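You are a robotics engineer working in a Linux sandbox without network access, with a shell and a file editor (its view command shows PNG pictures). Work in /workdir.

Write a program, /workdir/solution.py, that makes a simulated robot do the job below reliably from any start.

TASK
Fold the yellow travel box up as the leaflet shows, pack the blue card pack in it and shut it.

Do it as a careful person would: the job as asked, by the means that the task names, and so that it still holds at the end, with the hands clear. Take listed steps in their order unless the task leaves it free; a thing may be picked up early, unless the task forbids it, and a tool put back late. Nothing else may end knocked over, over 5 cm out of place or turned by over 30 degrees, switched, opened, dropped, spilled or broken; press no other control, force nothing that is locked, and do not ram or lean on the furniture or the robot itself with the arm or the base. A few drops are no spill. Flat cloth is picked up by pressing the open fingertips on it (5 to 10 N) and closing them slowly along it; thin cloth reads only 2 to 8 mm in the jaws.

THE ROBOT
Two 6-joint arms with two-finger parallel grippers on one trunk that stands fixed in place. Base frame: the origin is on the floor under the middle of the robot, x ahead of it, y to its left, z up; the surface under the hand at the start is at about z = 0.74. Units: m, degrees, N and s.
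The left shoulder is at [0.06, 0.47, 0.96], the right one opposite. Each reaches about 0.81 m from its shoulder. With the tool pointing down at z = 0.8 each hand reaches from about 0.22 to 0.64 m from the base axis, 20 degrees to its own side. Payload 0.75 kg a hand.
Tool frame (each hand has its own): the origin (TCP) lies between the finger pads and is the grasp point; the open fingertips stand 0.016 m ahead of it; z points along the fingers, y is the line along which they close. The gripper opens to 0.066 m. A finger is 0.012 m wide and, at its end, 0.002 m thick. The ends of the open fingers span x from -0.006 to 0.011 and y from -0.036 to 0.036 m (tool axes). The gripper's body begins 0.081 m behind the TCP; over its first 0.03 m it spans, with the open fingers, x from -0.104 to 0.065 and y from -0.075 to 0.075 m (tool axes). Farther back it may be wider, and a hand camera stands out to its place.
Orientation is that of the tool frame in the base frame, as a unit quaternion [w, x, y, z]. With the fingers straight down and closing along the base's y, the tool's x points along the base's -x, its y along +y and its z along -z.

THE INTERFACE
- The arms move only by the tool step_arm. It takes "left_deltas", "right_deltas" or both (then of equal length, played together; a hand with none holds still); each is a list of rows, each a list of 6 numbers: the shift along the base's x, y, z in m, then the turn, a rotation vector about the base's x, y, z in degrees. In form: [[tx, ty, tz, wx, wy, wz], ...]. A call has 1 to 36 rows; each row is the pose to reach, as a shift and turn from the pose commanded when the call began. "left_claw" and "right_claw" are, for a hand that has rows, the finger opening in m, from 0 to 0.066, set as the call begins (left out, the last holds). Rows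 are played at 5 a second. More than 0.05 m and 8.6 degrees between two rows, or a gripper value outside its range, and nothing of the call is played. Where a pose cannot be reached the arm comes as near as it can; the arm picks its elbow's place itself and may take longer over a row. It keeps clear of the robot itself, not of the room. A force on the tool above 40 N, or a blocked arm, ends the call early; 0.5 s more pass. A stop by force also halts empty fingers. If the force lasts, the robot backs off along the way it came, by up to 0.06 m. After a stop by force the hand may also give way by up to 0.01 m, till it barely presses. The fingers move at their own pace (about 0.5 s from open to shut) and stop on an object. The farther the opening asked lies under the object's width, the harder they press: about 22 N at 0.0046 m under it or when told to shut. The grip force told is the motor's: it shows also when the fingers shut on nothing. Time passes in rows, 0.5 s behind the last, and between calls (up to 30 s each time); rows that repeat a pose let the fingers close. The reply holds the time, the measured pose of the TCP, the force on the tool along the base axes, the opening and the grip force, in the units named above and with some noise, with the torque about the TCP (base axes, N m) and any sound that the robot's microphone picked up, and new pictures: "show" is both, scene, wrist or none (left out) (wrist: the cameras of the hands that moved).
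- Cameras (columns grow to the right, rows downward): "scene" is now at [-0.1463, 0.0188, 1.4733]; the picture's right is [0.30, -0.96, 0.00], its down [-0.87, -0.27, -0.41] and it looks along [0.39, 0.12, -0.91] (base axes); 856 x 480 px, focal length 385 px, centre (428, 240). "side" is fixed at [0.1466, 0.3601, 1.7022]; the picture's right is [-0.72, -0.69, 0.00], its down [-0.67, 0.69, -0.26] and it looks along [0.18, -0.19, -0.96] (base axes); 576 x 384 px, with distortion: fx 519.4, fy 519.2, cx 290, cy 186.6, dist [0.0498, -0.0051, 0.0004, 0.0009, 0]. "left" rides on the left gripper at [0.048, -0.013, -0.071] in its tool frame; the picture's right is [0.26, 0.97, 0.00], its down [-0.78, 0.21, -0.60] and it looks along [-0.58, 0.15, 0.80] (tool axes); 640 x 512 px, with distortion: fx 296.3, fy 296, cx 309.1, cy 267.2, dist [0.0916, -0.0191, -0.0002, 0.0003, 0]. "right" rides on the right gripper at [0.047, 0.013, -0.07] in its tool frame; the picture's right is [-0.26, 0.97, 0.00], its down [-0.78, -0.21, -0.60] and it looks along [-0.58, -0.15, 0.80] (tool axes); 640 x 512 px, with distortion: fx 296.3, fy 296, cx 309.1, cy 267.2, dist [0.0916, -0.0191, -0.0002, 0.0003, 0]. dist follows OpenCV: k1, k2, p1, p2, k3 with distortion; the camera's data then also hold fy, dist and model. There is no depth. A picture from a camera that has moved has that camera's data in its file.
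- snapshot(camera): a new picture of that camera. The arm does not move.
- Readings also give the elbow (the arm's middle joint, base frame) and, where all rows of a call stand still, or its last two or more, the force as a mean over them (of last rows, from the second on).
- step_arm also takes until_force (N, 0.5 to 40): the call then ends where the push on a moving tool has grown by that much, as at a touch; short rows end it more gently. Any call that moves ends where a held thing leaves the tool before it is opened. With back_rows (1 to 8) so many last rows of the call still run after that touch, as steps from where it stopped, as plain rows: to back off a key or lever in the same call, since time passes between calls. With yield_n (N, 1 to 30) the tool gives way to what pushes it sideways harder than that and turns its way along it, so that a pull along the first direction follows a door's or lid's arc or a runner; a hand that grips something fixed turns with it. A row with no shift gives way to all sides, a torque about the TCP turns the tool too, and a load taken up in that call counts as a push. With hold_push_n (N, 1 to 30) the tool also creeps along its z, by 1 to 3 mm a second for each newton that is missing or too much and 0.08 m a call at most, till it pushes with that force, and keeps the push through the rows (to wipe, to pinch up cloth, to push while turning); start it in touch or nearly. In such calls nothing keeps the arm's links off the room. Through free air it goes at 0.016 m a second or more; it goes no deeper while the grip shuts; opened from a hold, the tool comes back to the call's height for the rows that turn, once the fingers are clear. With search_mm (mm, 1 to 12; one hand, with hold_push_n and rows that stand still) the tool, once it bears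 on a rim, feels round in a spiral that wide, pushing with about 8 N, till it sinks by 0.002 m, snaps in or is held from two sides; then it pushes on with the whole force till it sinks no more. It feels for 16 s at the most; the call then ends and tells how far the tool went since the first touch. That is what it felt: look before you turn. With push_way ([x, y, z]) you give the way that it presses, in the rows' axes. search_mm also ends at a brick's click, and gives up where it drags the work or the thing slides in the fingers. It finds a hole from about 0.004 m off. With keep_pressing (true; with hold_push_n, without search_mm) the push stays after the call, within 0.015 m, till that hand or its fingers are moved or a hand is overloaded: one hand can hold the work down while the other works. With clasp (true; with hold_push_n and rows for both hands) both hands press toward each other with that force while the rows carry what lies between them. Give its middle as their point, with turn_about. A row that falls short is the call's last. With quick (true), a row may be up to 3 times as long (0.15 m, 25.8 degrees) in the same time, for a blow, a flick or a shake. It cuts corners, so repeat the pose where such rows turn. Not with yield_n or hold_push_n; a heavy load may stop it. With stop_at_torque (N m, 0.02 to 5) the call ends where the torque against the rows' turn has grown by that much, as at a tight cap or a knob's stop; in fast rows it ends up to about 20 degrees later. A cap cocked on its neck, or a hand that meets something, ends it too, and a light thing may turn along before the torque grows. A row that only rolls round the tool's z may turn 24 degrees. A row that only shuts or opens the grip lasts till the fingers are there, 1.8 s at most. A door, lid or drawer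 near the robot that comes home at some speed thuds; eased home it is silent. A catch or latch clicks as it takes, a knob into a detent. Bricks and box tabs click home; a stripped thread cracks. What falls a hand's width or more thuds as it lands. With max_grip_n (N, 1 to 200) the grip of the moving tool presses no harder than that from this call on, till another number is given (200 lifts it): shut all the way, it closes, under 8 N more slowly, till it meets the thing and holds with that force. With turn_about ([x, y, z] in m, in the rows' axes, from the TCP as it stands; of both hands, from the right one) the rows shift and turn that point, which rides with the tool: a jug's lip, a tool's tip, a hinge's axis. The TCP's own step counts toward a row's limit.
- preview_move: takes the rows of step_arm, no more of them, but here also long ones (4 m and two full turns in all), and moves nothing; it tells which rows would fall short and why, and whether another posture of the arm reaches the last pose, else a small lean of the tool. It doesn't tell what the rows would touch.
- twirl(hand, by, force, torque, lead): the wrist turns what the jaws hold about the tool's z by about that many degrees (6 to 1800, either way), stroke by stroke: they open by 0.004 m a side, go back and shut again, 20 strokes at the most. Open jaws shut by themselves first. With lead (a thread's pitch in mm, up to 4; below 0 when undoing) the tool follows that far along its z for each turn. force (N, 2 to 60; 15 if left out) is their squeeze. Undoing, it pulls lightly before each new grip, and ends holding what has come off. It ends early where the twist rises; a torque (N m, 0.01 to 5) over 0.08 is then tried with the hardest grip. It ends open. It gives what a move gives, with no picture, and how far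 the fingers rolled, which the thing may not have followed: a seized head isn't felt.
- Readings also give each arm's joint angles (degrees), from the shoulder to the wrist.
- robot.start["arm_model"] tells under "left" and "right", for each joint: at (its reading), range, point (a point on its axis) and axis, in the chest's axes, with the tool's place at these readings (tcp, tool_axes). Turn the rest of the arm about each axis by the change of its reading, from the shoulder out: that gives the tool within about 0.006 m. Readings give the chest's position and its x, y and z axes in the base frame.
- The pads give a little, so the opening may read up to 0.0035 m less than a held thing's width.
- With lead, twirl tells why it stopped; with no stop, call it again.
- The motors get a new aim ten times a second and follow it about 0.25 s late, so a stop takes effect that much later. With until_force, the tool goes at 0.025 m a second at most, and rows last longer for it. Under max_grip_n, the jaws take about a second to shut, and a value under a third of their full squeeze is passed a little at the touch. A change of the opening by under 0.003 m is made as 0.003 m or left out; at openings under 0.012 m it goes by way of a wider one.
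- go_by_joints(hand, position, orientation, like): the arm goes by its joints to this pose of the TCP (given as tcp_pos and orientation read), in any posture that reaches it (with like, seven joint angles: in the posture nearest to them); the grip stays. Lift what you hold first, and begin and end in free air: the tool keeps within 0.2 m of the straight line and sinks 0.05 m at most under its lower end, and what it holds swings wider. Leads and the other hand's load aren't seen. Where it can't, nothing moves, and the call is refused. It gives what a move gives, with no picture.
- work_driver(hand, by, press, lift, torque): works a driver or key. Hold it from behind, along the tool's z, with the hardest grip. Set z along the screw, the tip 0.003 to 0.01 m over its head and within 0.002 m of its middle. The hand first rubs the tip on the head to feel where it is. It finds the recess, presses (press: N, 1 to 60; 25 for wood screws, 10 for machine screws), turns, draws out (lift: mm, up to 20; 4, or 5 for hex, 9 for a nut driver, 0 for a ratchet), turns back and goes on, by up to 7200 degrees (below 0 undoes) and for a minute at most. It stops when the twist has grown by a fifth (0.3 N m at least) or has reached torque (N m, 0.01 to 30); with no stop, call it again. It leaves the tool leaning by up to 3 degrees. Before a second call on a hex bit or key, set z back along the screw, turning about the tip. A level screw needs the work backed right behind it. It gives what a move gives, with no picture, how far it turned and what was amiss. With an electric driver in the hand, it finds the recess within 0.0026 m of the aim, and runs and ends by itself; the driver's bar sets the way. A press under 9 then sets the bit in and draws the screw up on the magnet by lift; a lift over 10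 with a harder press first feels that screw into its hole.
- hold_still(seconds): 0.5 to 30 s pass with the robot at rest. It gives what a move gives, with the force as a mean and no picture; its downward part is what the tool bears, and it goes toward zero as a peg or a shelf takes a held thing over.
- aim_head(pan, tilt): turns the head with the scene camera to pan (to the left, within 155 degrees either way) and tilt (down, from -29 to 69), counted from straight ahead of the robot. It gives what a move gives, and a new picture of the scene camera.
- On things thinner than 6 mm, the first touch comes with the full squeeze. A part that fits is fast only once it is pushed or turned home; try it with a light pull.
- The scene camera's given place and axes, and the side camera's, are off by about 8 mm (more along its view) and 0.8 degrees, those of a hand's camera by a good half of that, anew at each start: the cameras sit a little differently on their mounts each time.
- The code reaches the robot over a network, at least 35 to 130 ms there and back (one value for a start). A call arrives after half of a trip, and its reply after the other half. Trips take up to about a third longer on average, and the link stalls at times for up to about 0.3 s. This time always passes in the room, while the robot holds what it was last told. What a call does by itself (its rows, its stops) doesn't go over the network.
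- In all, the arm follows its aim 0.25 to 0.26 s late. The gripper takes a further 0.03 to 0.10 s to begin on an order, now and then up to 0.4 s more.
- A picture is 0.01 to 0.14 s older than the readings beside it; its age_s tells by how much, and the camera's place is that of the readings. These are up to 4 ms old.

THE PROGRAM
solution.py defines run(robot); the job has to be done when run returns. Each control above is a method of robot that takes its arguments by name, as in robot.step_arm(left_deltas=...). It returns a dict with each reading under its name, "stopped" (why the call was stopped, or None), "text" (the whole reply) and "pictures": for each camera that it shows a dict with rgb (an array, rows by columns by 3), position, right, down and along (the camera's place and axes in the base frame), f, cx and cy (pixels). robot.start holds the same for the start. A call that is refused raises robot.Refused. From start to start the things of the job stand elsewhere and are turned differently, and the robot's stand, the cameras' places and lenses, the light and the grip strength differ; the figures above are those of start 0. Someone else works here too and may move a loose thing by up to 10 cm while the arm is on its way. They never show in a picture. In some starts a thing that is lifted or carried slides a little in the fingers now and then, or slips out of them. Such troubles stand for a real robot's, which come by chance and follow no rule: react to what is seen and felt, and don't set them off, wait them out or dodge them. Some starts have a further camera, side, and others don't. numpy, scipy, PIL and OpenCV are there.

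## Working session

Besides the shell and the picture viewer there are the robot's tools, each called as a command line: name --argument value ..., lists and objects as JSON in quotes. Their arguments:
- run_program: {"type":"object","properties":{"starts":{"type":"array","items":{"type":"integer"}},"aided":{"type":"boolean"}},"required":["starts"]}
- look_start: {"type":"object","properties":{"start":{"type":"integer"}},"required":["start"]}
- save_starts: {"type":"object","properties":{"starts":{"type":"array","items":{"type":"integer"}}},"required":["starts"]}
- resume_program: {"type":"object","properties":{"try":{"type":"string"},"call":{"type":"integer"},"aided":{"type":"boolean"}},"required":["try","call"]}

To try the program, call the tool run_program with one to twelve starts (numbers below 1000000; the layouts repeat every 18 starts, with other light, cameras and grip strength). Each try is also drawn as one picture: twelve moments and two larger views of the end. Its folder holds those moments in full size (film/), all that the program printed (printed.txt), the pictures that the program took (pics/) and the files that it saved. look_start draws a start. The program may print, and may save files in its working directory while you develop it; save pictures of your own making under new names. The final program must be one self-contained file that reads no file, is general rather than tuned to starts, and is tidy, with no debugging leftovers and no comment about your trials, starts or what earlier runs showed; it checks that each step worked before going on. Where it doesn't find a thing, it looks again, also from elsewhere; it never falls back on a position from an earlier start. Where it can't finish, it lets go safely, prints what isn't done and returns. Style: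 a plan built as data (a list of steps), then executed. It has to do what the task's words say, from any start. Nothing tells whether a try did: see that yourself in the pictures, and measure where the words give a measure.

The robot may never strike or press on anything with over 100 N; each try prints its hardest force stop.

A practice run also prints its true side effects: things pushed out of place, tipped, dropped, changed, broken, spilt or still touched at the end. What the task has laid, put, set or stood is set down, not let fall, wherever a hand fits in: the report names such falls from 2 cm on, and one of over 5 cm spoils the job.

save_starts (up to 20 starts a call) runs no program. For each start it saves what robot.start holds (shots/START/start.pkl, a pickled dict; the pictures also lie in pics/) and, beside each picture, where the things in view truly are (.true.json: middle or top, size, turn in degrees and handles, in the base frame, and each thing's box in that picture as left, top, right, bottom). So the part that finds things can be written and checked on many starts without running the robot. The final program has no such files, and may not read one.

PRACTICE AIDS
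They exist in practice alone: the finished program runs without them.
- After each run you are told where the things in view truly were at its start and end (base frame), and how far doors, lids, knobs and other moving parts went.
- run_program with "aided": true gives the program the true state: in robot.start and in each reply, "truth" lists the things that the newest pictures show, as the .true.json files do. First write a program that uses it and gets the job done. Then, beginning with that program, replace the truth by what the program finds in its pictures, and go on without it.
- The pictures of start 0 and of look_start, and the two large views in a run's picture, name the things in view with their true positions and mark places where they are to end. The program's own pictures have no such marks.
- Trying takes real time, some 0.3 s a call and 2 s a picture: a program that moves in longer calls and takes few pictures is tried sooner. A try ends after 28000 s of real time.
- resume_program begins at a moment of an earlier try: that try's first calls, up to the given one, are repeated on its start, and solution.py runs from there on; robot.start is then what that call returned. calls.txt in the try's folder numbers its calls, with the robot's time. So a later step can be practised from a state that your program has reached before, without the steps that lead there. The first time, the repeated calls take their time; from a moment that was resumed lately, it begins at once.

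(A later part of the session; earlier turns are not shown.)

```bash
cd /workdir && wc -l src/*.py dev/*.py && cat src/10_geometry.py src/20_box.py
```

```text
   176 src/10_geometry.py
   114 src/20_box.py
   295 src/30_vision.py
    65 src/35_things.py
    56 src/38_room.py
   174 src/40_motion.py
   176 src/45_bench.py
   329 src/50_job.py
     6 dev/build.py
  1550 dev/core.py
    57 dev/dry.py
    14 dev/e1.py
    25 dev/e2.py
    30 dev/e3.py
    17 dev/e4.py
    16 dev/e5.py
    21 dev/e6.py
    25 dev/e7.py
    16 dev/e8.py
    31 dev/errfit.py
    12 dev/f1.py
    18 dev/f2.py
    19 dev/f3.py
    26 dev/f4.py
    13 dev/f5.py
    10 dev/f6.py
     8 dev/f7.py
    60 dev/fingfit.py
    75 dev/flatfit.py
    26 dev/fric.py
    14 dev/fric2.py
    22 dev/fv.py
   164 dev/harness.py
    46 dev/kin.py
    40 dev/lib0.py
    34 dev/opt.py
    21 dev/ortho.py
    21 dev/playfit.py
    16 dev/plot.py
    19 dev/stiff.py
     4 dev/sub.py
    16 dev/t1.py
    22 dev/t2.py
    12 dev/t3.py
    11 dev/t4.py
    24 dev/t5.py
    15 dev/t6.py
     6 dev/t7.py
    21 dev/vt.py
  3988 total
"""Folds the yellow travel box as the leaflet shows, packs the blue card pack and shuts the lid."""
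from dataclasses import dataclass
from functools import lru_cache
from itertools import product

import cv2
import numpy as np
from scipy.ndimage import map_coordinates
from scipy.optimize import minimize
from scipy.spatial import ConvexHull, cKDTree
from scipy.spatial.transform import Rotation

MM = 0.001
DEG = np.pi / 180
HANDS = ("left", "right")
SIDE = {"left": 1, "right": -1}
TABLE_Z = 0.74
X, Y, Z = np.eye(3)


class Failed(Exception):
    """A step could not be done."""


# ---------------------------------------------------------------- geometry

def turn(vector):
    """Rotation matrix of a rotation vector (radians)."""
    x, y, z = vector
    angle = np.sqrt(x * x + y * y + z * z)
    if angle < 1e-12:
        return np.eye(3)
    k = np.array([[0, -z, y], [z, 0, -x], [-y, x, 0]]) / angle
    return np.eye(3) + np.sin(angle) * k + (1 - np.cos(angle)) * k @ k


def rotvec(matrix):
    return Rotation.from_matrix(matrix).as_rotvec()


def unit(vector):
    vector = np.asarray(vector, float)
    return vector / np.linalg.norm(vector, axis=-1, keepdims=True)


def bearing(degrees):
    return np.array([np.cos(degrees * DEG), np.sin(degrees * DEG), 0])


class Pose:
    """A rigid transform; `a @ b` chains two of them and `a(points)` maps points."""

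    def __init__(self, p=(0, 0, 0), R=np.eye(3)):
        self.p, self.R = np.array(p, float), np.array(R, float)

    def __matmul__(self, other):
        return Pose(self.R @ other.p + self.p, self.R @ other.R)

    def __call__(self, points):
        return np.asarray(points) @ self.R.T + self.p

    def inverse(self):
        return Pose(-self.R.T @ self.p, self.R.T)

    def toward(self, other, share):
        return Pose(self.p + share * (other.p - self.p), turn(share * rotvec(other.R @ self.R.T)) @ self.R)

    def gap(self, other):
        return np.linalg.norm(other.p - self.p), np.linalg.norm(rotvec(other.R @ self.R.T))


def about(point, vector):
    """The turn by a rotation vector about a point."""
    R = turn(vector)
    return Pose(point - R @ point, R)


class Kinematics:
    """One arm's six joints, from the model that the robot gives."""
    JOINTS = [0, 1, 3, 4, 5, 6]

    def __init__(self, start, hand):
        model = start["arm_model"][hand]
        chest = Pose(start["chest position"], np.array(start["chest axes"]).T)
        self.zero = np.array(model["at"])[self.JOINTS] * DEG
        self.range = np.array(model["range"])[self.JOINTS] * DEG
        self.points = chest(np.array(model["point"])[self.JOINTS])
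        self.axes = unit(np.array(model["axis"])[self.JOINTS] @ chest.R.T)
        self.tool = chest @ Pose(model["tcp"], turn(rotvec(np.array(model["tool_axes"]).T)))

    def forward(self, q):
        """The tool's pose, and each joint's axis and a point on it."""
        link, axes, points = Pose(), [], []
        for axis, point, angle in zip(self.axes, self.points, q - self.zero):
            axes.append(link.R @ axis)
            points.append(link(point))
            link = link @ about(point, axis * angle)
        return link @ self.tool, np.array(axes), np.array(points)

    def pose(self, q):
        return self.forward(q)[0]

    def solve(self, goal, q):
        """The joint angles nearest to q that give the pose, and how far they miss it."""
        q = np.array(q, float)
        for _ in range(40):
            pose, axes, points = self.forward(q)
            miss = np.r_[goal.p - pose.p, 0.2 * rotvec(goal.R @ pose.R.T)]
            if np.abs(miss).max() < 1e-5:
                break
            J = np.vstack([np.cross(axes, pose.p - points).T, 0.2 * axes.T])
            step = np.linalg.solve(J.T @ J + 1e-5 * np.eye(6), J.T @ miss)
            q = np.clip(q + step * min(1, 0.3 / np.abs(step).max()), *self.range.T)
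        return q, np.linalg.norm(miss)

    def posture(self, goal):
        """The joint angles for a pose with the elbow up and the wrist bent down, and how far they miss it."""
        q = np.array([0, 20, 80, 0, 80, 0]) * DEG
        ahead, wanted = (point - self.points[0] for point in (self.pose(q).p, goal(-WRIST * Z)))
        q[0] = np.arctan2(np.cross(ahead, wanted) @ self.axes[0], ahead[:2] @ wanted[:2])
        tool, axes, _ = self.forward(q)
        upright = Pose(goal(-WRIST * Z) + WRIST * tool.R[:, 2], tool.R)
        q = self.solve(upright, q)[0]
        tool, axes, _ = self.forward(q)
        forearm, along = axes[3] * np.sign(axes[3] @ wanted), goal.R[:, 2]
        pitch_axis = np.cross(forearm, along) * np.sign(np.cross(forearm, tool.R[:, 2]) @ axes[4])
        q[3] += np.arctan2(np.cross(axes[4], pitch_axis) @ axes[3], axes[4] @ pitch_axis)
        q[4] = np.arccos(np.clip(forearm @ along, -1, 1))
        tool, axes, _ = self.forward(q)
        q[5] += np.arctan2(np.cross(tool.R[:, 0], goal.R[:, 0]) @ axes[5], tool.R[:, 0] @ goal.R[:, 0])
        return self.solve(goal, q)

    def ease(self, q):
        """How far the joints are from their limits, from a straight wrist and from a stretched elbow."""
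        return min((self.range[:, 1] - q).min(), (q - self.range[:, 0]).min(), q[4] - 10 * DEG, q[2] - 20 * DEG)

    def gravity(self, q):
        """Roughly the torque of the arm's weight on each joint (N m)."""
        pose, axes, points = self.forward(q)
        masses = [(1, 0.8, (points[1] + points[2]) / 2), (2, 0.35, 0.7 * points[2] + 0.3 * points[4]),
                  (3, 0.4, 0.25 * points[2] + 0.75 * points[4]), (4, 0.1, points[4]),
                  (5, 0.65, pose([-0.015, 0, -0.1]))]
        torque = np.zeros(6)
        for link, mass, place in masses:
            arms = np.cross(place - points[:link + 1], -9.81 * mass * Z)
            torque[:link + 1] += (axes[:link + 1] * arms).sum(1)
        return torque


# The gripper, in its tool frame.
TIP_Z = 16 * MM
TIP_X = 3.7 * MM
WRIST = 206 * MM
WIDE_OPEN = 0.066


def finger_corner(back, side, face, sign, width):
    """A corner of a finger's section `back` from its tip: side -1/+1 along x, face 0 inner, 1 outer."""
    x = -1.5 * MM - 0.34 * back if side < 0 else 8.9 * MM + 0.19 * back
    return np.array([x, sign * (width / 2 + (0.46 if face else 0.09) * back), TIP_Z - back])


def block(xs, ys, zs):
    return np.array([[x, y, z] for x in xs for y in ys for z in zs]) * MM


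def gripper_parts(width):
    """Corners of the convex parts of a hand."""
    parts = []
    for sign in (1, -1):
        inner = sign * (width / 2 / MM + np.array([5, 26]))
        parts.append(np.array([finger_corner(back, side, face, sign, width)
                               for back in (0, 48 * MM) for side in (-1, 1) for face in (0, 1)]))
        parts.append(np.vstack([parts[-1][4:], block((-22, 33), inner, (-42, -52)), block((-20, 20), inner, (-70,))]))
    return parts + [block((-28, 25), (-75, 75), (-100, -70)), block((-35, 35), (-38, 38), (-200, -100)),
                    block((-104, -28), (-24, 24), (-132, -86)), block((25, 66), (-26, 26), (-90, -64))]


# ---------------------------------------------------------------- the box
# Its frame: origin in the middle of the floor, u toward the lid, v to the left, w up. Outlines are in mm.

CARD = 1.6 * MM


@dataclass
class Panel:
    parent: str
    pivot: np.ndarray
    axis: np.ndarray
    outline: np.ndarray


def make_panels():
    def mirrored(half):
        return half + [(u, -v) for u, v in half[::-1]]

    def panel(parent, pivot, axis, outline):
        return Panel(parent, np.array([*pivot, 0]) * MM, axis, np.array(outline, float) * MM)

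    ear = [(57.5, 88.4), (57.5, 135.5), (61, 139), (86.5, 139), (100, 114), (101.5, 88.4)]
    panels = {
        "floor": panel(None, (0, 0), Z, mirrored([(-56, 90.6), (56, 90.6)])),
        "front": panel("floor", (-56, 0), Y, mirrored(
            [(-92, 1.5), (-93.5, 5.5), (-97.5, 9.5), (-103, 11), (-103, 88.4), (-56, 88.4)])),
        "back": panel("floor", (56, 0), -Y, mirrored([(56, 88.4), (103, 88.4), (103, 82.8)])),
        "lid": panel("back", (103, 0), -Y, mirrored([(103, 82.8), (212.7, 82.8), (212.7, 77)])),
        "tuck": panel("lid", (212.7, 0), -Y, mirrored([(212.7, 77), (235, 77), (245, 74), (252, 67), (254.7, 57)])),
    }
    for hand, sign in SIDE.items():
        for name, parent, hinge, outline in [
            ("front ear", "front", 88.4, [(-u, v) for u, v in ear]),
            ("back ear", "back", 88.4, ear),
            ("outer", "floor", 90.6, [(-55.3, 90.6), (-55.3, 137.8), (55.3, 137.8), (55.3, 90.6)]),
            ("top", hand + " outer", 137.8, [(-54.5, 137.8), (-54.5, 142.6), (54.5, 142.6), (54.5, 137.8)]),
            ("inner", hand + " top", 142.6, [(-54.3, 142.6), (-51.5, 188), (51.5, 188), (54.3, 142.6)]),
            ("wing", "lid", 82.8, [(104.5, 82.8), (107, 92), (115.5, 102), (130, 112.5), (155, 120.5),
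                                   (196.5, 120.5), (209.5, 82.8)]),
        ]:
            panels[f"{hand} {name}"] = panel(parent, (0, sign * hinge), sign * X, [(u, sign * v) for u, v in outline])
    return panels


PANELS = make_panels()
NAMES = list(PANELS)
CREASES = NAMES[1:]
SLOTS = [np.array([(a * 18, b * 83), (a * 42, b * 83), (a * 42, b * 87), (a * 18, b * 87)]) * MM
         for a in (1, -1) for b in (1, -1)]


def carried_by(name):
    """The creases that move a panel."""
    return [] if name == "floor" else [name] + carried_by(PANELS[name].parent)


def moved_by(crease):
    """The panels that a crease moves."""
    return [name for name in CREASES if crease in carried_by(name)]


def fold(frame, angles):
    """Each panel's pose, for the box's frame and its creases' angles."""
    poses = {"floor": frame}
    for name in CREASES:
        panel = PANELS[name]
        poses[name] = poses[panel.parent] @ about(panel.pivot, panel.axis * angles.get(name, 0))
    return poses


class Blank:
    """The flat blank as a map of panels, and points along the panels' rims."""
    CELL = 0.25 * MM
    CORNER = np.array([-110, -200]) * MM

    def __init__(self):
        self.map = np.full((1600, 1500), -1, np.int32)
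        loops = [(k, PANELS[name].outline) for k, name in enumerate(NAMES)] + [(-1, slot) for slot in SLOTS]
        for label, loop in loops:
            cv2.fillPoly(self.map, [np.int32(np.round((loop - self.CORNER) / self.CELL))], label)
        rims = []
        for label, loop in loops:
            for a, b in zip(loop, np.roll(loop, -1, 0)):
                count = int(np.linalg.norm(b - a) / (3 * MM))
                normal = unit([b[1] - a[1], a[0] - b[0]])
                for share in (np.arange(count) + 0.5) / max(count, 1):
                    point = a + share * (b - a)
                    out = normal if self.label(point - 0.6 * MM * normal) == max(label, 0) else -normal
                    beyond = self.label(point + 0.6 * MM * out)
                    if beyond < max(label, 0):
                        rims.append((max(label, 0), beyond, *point, 0, *out, 0))
        rims = np.array(rims)
        self.panel, self.hinged = rims[:, 0].astype(int), rims[:, 1] >= 0
        self.point, self.normal = rims[:, 2:5], rims[:, 5:]

    def label(self, points):
        cells = np.nan_to_num((np.asarray(points)[..., :2] - self.CORNER) / self.CELL + 0.5)
        cells = np.clip(cells, 0, [1499, 1599]).astype(int)
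        return self.map[cells[..., 1], cells[..., 0]]

    def cast(self, poses, origin, rays):
        """The first panel that each ray meets (-1 for none), and how far off."""
        label, reach = np.full(rays.shape[:-1], -1), np.full(rays.shape[:-1], np.inf)
        for k, name in enumerate(NAMES):
            start, way = poses[name].inverse()(origin), rays @ poses[name].R
            length = -start[2] / np.where(np.abs(way[..., 2]) < 1e-9, 1e-9, way[..., 2])
            hit = (length > 0) & (length < reach) & (self.label(start + length[..., None] * way) == k)
            label[hit], reach[hit] = k, length[hit]
        return label, reach


BLANK = Blank()
```

```bash
cd /workdir && cat src/38_room.py src/40_motion.py
```

```text
# ---------------------------------------------------------------- keeping clear
# Bodies are clouds of points on their surfaces.

SPACING = 9 * MM
AMPLE = 25 * MM


def surface(corners, spacing=SPACING):
    """Points all over a convex body."""
    points = []
    for a, b, c in corners[ConvexHull(corners).simplices]:
        count = int(np.linalg.norm([b - a, c - a, c - b], axis=1).max() / (0.7 * spacing)) + 1
        i, j = np.triu_indices(count + 1)
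        points.append(a + (np.outer(j - i, b - a) + np.outer(i, c - a)) / count)
    points = np.vstack(points)
    return np.vstack([corners, points[np.unique(np.round(points / spacing), axis=0, return_index=True)[1]]])


@lru_cache
def gripper_cloud(width, tips=True):
    cloud = np.vstack([surface(part) for part in gripper_parts(width)])
    return cloud if tips else cloud[cloud[:, 2] < -25 * MM]


def arm_cloud(kinematics, q, width, tips=True):
    """The hand and the forearm."""
    tool, axes, points = kinematics.forward(q)
    along = unit(points[4] - points[3])
    ring = np.array([turn(k * 30 * DEG * along) @ axes[4] for k in range(12)]) * 36 * MM
    forearm = points[4] + np.arange(-0.25, 0.04, 0.014)[:, None, None] * along + ring
    return np.vstack([tool(gripper_cloud(round(width, 2), tips)), forearm.reshape(-1, 3)])


PANEL_CLOUDS = {name: surface(np.vstack([np.c_[panel.outline, np.full(len(panel.outline), height)]
                                         for height in (-CARD / 2, CARD / 2)]), 5 * MM) for name, panel in PANELS.items()}
CLOSED_FINGERS = np.vstack([surface(part, 3 * MM) for part in gripper_parts(0)[0:4:2]])
ROBOT_PLATE = surface(block((130, 182), (-450, 450), (802, 840)))


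def box_cloud(frame, angles, but=()):
    """Those parts of the box that stand off the table."""
    cloud = np.vstack([pose(PANEL_CLOUDS[name]) for name, pose in fold(frame, angles).items() if name not in but])
    return cloud[cloud[:, 2] > frame.p[2] + 8 * MM]


class Room:
    """Things to keep clear of, the table included."""

    def __init__(self, *clouds):
        self.tree = cKDTree(np.vstack(clouds))

    def clearance(self, cloud):
        return min(self.tree.query(cloud, distance_upper_bound=AMPLE)[0].min(), AMPLE,
                   cloud[:, 2].min() - TABLE_Z + 5 * MM)


# ---------------------------------------------------------------- moving

POINT_DOWN = np.diag([-1.0, 1, -1])


class Arm:
    """Keeps one arm's commanded joints, and leads them by their friction and sag."""
    FRICTION = np.array([0.3, 0.18, 0.25, 0.17, 0.15, 0.3]) * DEG
    FRICTION_PER_NM = np.array([0, 0.08, 0.06, 0, 0, 0]) * DEG
    SAG_PER_NM = np.array([0, 0.176, 0.155, 0.75, 0.5, 0]) * DEG
    GIVE_PER_NM = np.array([0.72, 0.22, 0.26, 1.1, 1.1, 0]) * DEG

    def __init__(self, start, hand):
        self.hand, self.kinematics = hand, Kinematics(start, hand)
        self.read(start)
        self.anchor()

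    def read(self, reply):
        w, *xyz = reply[self.hand + "_orientation"]
        pose = Pose(reply[self.hand + "_tcp_pos"], Rotation.from_quat([*xyz, w]).as_matrix())
        rough = np.array(reply[self.hand + "_joint angles"])[Kinematics.JOINTS] * DEG
        self.joints = self.kinematics.solve(pose, rough)[0]
        self.width = reply[self.hand + "_grip_width"]
        self.force = np.array(reply[self.hand + "_contact_force"])

    def anchor(self):
        """Takes the measured pose as the commanded one."""
        self.aim, self.command = self.joints, self.kinematics.pose(self.joints)
        self.lead, self.strain, self.push = np.zeros(6), np.zeros(6), np.zeros(3)

    def commands(self, path):
        """The poses to command so that the joints pass through the given angles, pushing with the given forces."""
        poses = []
        for q, push in path:
            tool, axes, points = self.kinematics.forward(q)
            torque, weight = np.cross(axes, tool(TIP_Z * Z) - points) @ push, self.kinematics.gravity(q)
            strain = self.GIVE_PER_NM * torque
            self.lead = np.clip(self.lead + (q + strain - self.aim - self.strain) / (0.15 * DEG), -1, 1)
            self.aim, self.strain, self.push = q, strain, push
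            friction = self.FRICTION + self.FRICTION_PER_NM * np.abs(weight - torque)
            poses.append(self.kinematics.pose(q + strain - self.SAG_PER_NM * weight + friction * self.lead))
        return poses


def row_marks(spans):
    """For legs that take so many seconds: each row's leg, and how far along it the row lies."""
    times = np.r_[0, np.cumsum(np.maximum(spans, 1e-3))]
    marks = np.interp(np.linspace(0, times[-1], int(np.ceil(5 * times[-1])) + 1)[1:], times, range(len(times)))
    legs = np.minimum(marks.astype(int), len(spans) - 1)
    return list(zip(legs, marks - legs))


class Rig:
    """The robot, moved in true places of the base frame."""

    def __init__(self, robot):
        self.robot = robot
        self.arms = {hand: Arm(robot.start, hand) for hand in HANDS}
        self.belief = Belief({hand: arm.kinematics for hand, arm in self.arms.items()})

    def take(self, reply):
        for arm in self.arms.values():
            arm.read(reply)
        self.reply = reply

    def tool(self, hand):
        """Where the hand is."""
        return self.belief.tool(hand, self.arms[hand].joints)

    def aim(self, hand):
        """Where the hand was last sent."""
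        return self.belief.tool(hand, self.arms[hand].aim)

    def view(self, camera, reply=None):
        reply = reply or self.robot.snapshot(camera=camera)
        return View(camera, reply["pictures"][camera], {hand: arm.joints for hand, arm in self.arms.items()},
                    {hand: arm.width for hand, arm in self.arms.items()})

    def jump(self, hand, pose):
        """Goes by the joints to a pose as read, after which the commanded pose is known exactly."""
        arm = self.arms[hand]
        *xyz, w = Rotation.from_matrix(pose.R).as_quat()
        self.take(self.robot.go_by_joints(hand=hand, position=pose.p.tolist(), orientation=[float(v) for v in (w, *xyz)]))
        arm.anchor()
        arm.command = pose

    def joints(self, hand):
        """The true angles that the joints were last sent to."""
        return self.arms[hand].aim + self.belief.x[Belief.OFFSETS[hand]]

    def move(self, paths, speed=0.1, spin=30, **options):
        """Takes each hand, in step, through its list of poses, each with the force to push there if any."""
        count = max(len(path) for path in paths.values())
        legs, pushes = {}, {}
        for hand, path in paths.items():
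            stops = [(self.aim(hand), self.arms[hand].push), *path, *[path[-1]] * (count - len(path))]
            legs[hand] = [stop[0] if isinstance(stop, tuple) else stop for stop in stops]
            pushes[hand] = np.array([stop[1] if isinstance(stop, tuple) else np.zeros(3) for stop in stops], float)
        spans = [[max(*(legs[hand][k].gap(legs[hand][k + 1]) / np.array([speed, spin * DEG])),
                      np.linalg.norm(pushes[hand][k + 1] - pushes[hand][k]) / 12) for k in range(count)]
                 for hand in paths]
        rows = {hand: [] for hand in paths}
        for hand, leg in legs.items():
            q = self.joints(hand)
            for k, share in row_marks(np.max(spans, 0)):
                q, miss = self.arms[hand].kinematics.solve(leg[k].toward(leg[k + 1], share), q)
                if miss > 4 * MM:
                    raise Failed(f"the {hand} hand cannot reach {leg[k + 1].p.round(3)}")
                rows[hand].append((q, pushes[hand][k] + share * (pushes[hand][k + 1] - pushes[hand][k])))
        self.follow(rows, **options)

    def swing(self, hand, route, **options):
        """Takes a free hand through closely spaced joint angles."""
        poses = [self.arms[hand].kinematics.pose(q) for q in route]
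        spans = [max(*(a.gap(b) / np.array([0.18, 36 * DEG])), np.abs(step).max() / (45 * DEG))
                 for a, b, step in zip(poses, poses[1:], np.diff(route, axis=0))]
        rows = [(route[k] + share * (route[k + 1] - route[k]), np.zeros(3)) for k, share in row_marks(spans)]
        self.follow({hand: rows}, **options)

    def follow(self, rows, grip=None, pause=0, **options):
        commands = {}
        for hand, path in rows.items():
            path = [(q - self.belief.x[Belief.OFFSETS[hand]], push) for q, push in path + path[-1:] * pause]
            commands[hand] = [self.arms[hand].command] + self.arms[hand].commands(path)
        steps = np.array([[a.gap(b) for a, b in zip(poses, poses[1:])] for poses in commands.values()])
        parts = (steps / [0.048, 8.3 * DEG]).max(axis=(0, 2)).astype(int) + 1
        commands = {hand: [a.toward(b, (k + 1) / count) for a, b, count in zip(poses, poses[1:], parts) for k in range(count)]
                    for hand, poses in commands.items()}
        options |= {hand + "_claw": float(width) for hand, width in (grip or {}).items()}
        total = parts.sum()
        for first in range(0, total, 36):
            call = {name: value for name, value in options.items() if name != "show" or first + 36 >= total}
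            for hand, poses in commands.items():
                arm, part = self.arms[hand], poses[first:first + 36]
                call[hand + "_deltas"] = [[*(pose.p - arm.command.p).tolist(),
                                           *(rotvec(pose.R @ arm.command.R.T) / DEG).tolist()] for pose in part]
                arm.command = part[-1]
            self.take(self.robot.step_arm(**call))
            trouble = self.reply["stopped"] or next((key for key in self.reply if "out of reach" in key), None)
            if trouble:
                for hand in commands:
                    self.arms[hand].anchor()
                raise Failed(f"a move was cut short: {trouble}")


def hand_at(point, R, finger=0, width=0):
    """The tool's pose that puts a fingertip (finger +1 or -1; 0: between both) at a point."""
    return Pose(np.asarray(point) - R @ [TIP_X, finger * width / 2, TIP_Z], R)


def pointing(along, closing):
    """The tool's axes for fingers that point one way and close along another."""
    along = unit(along)
    across = unit(np.cross(closing, along))
    return np.array([across, np.cross(along, across), along]).T


def attitude(heading, lean=0, toward=0):
    """Fingers down, turned by `heading`; then the wrist leans by `lean` toward the bearing `toward` (degrees)."""
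    return turn(lean * DEG * np.array([-np.sin(toward * DEG), np.cos(toward * DEG), 0])) @ turn(heading * DEG * Z) @ POINT_DOWN


def raised(pose, height):
    return Pose(pose.p + height * Z, pose.R)


def drawn_back(pose, length):
    return Pose(pose.p - length * pose.R[:, 2], pose.R)


def other(hand):
    return HANDS[1 - HANDS.index(hand)]
```

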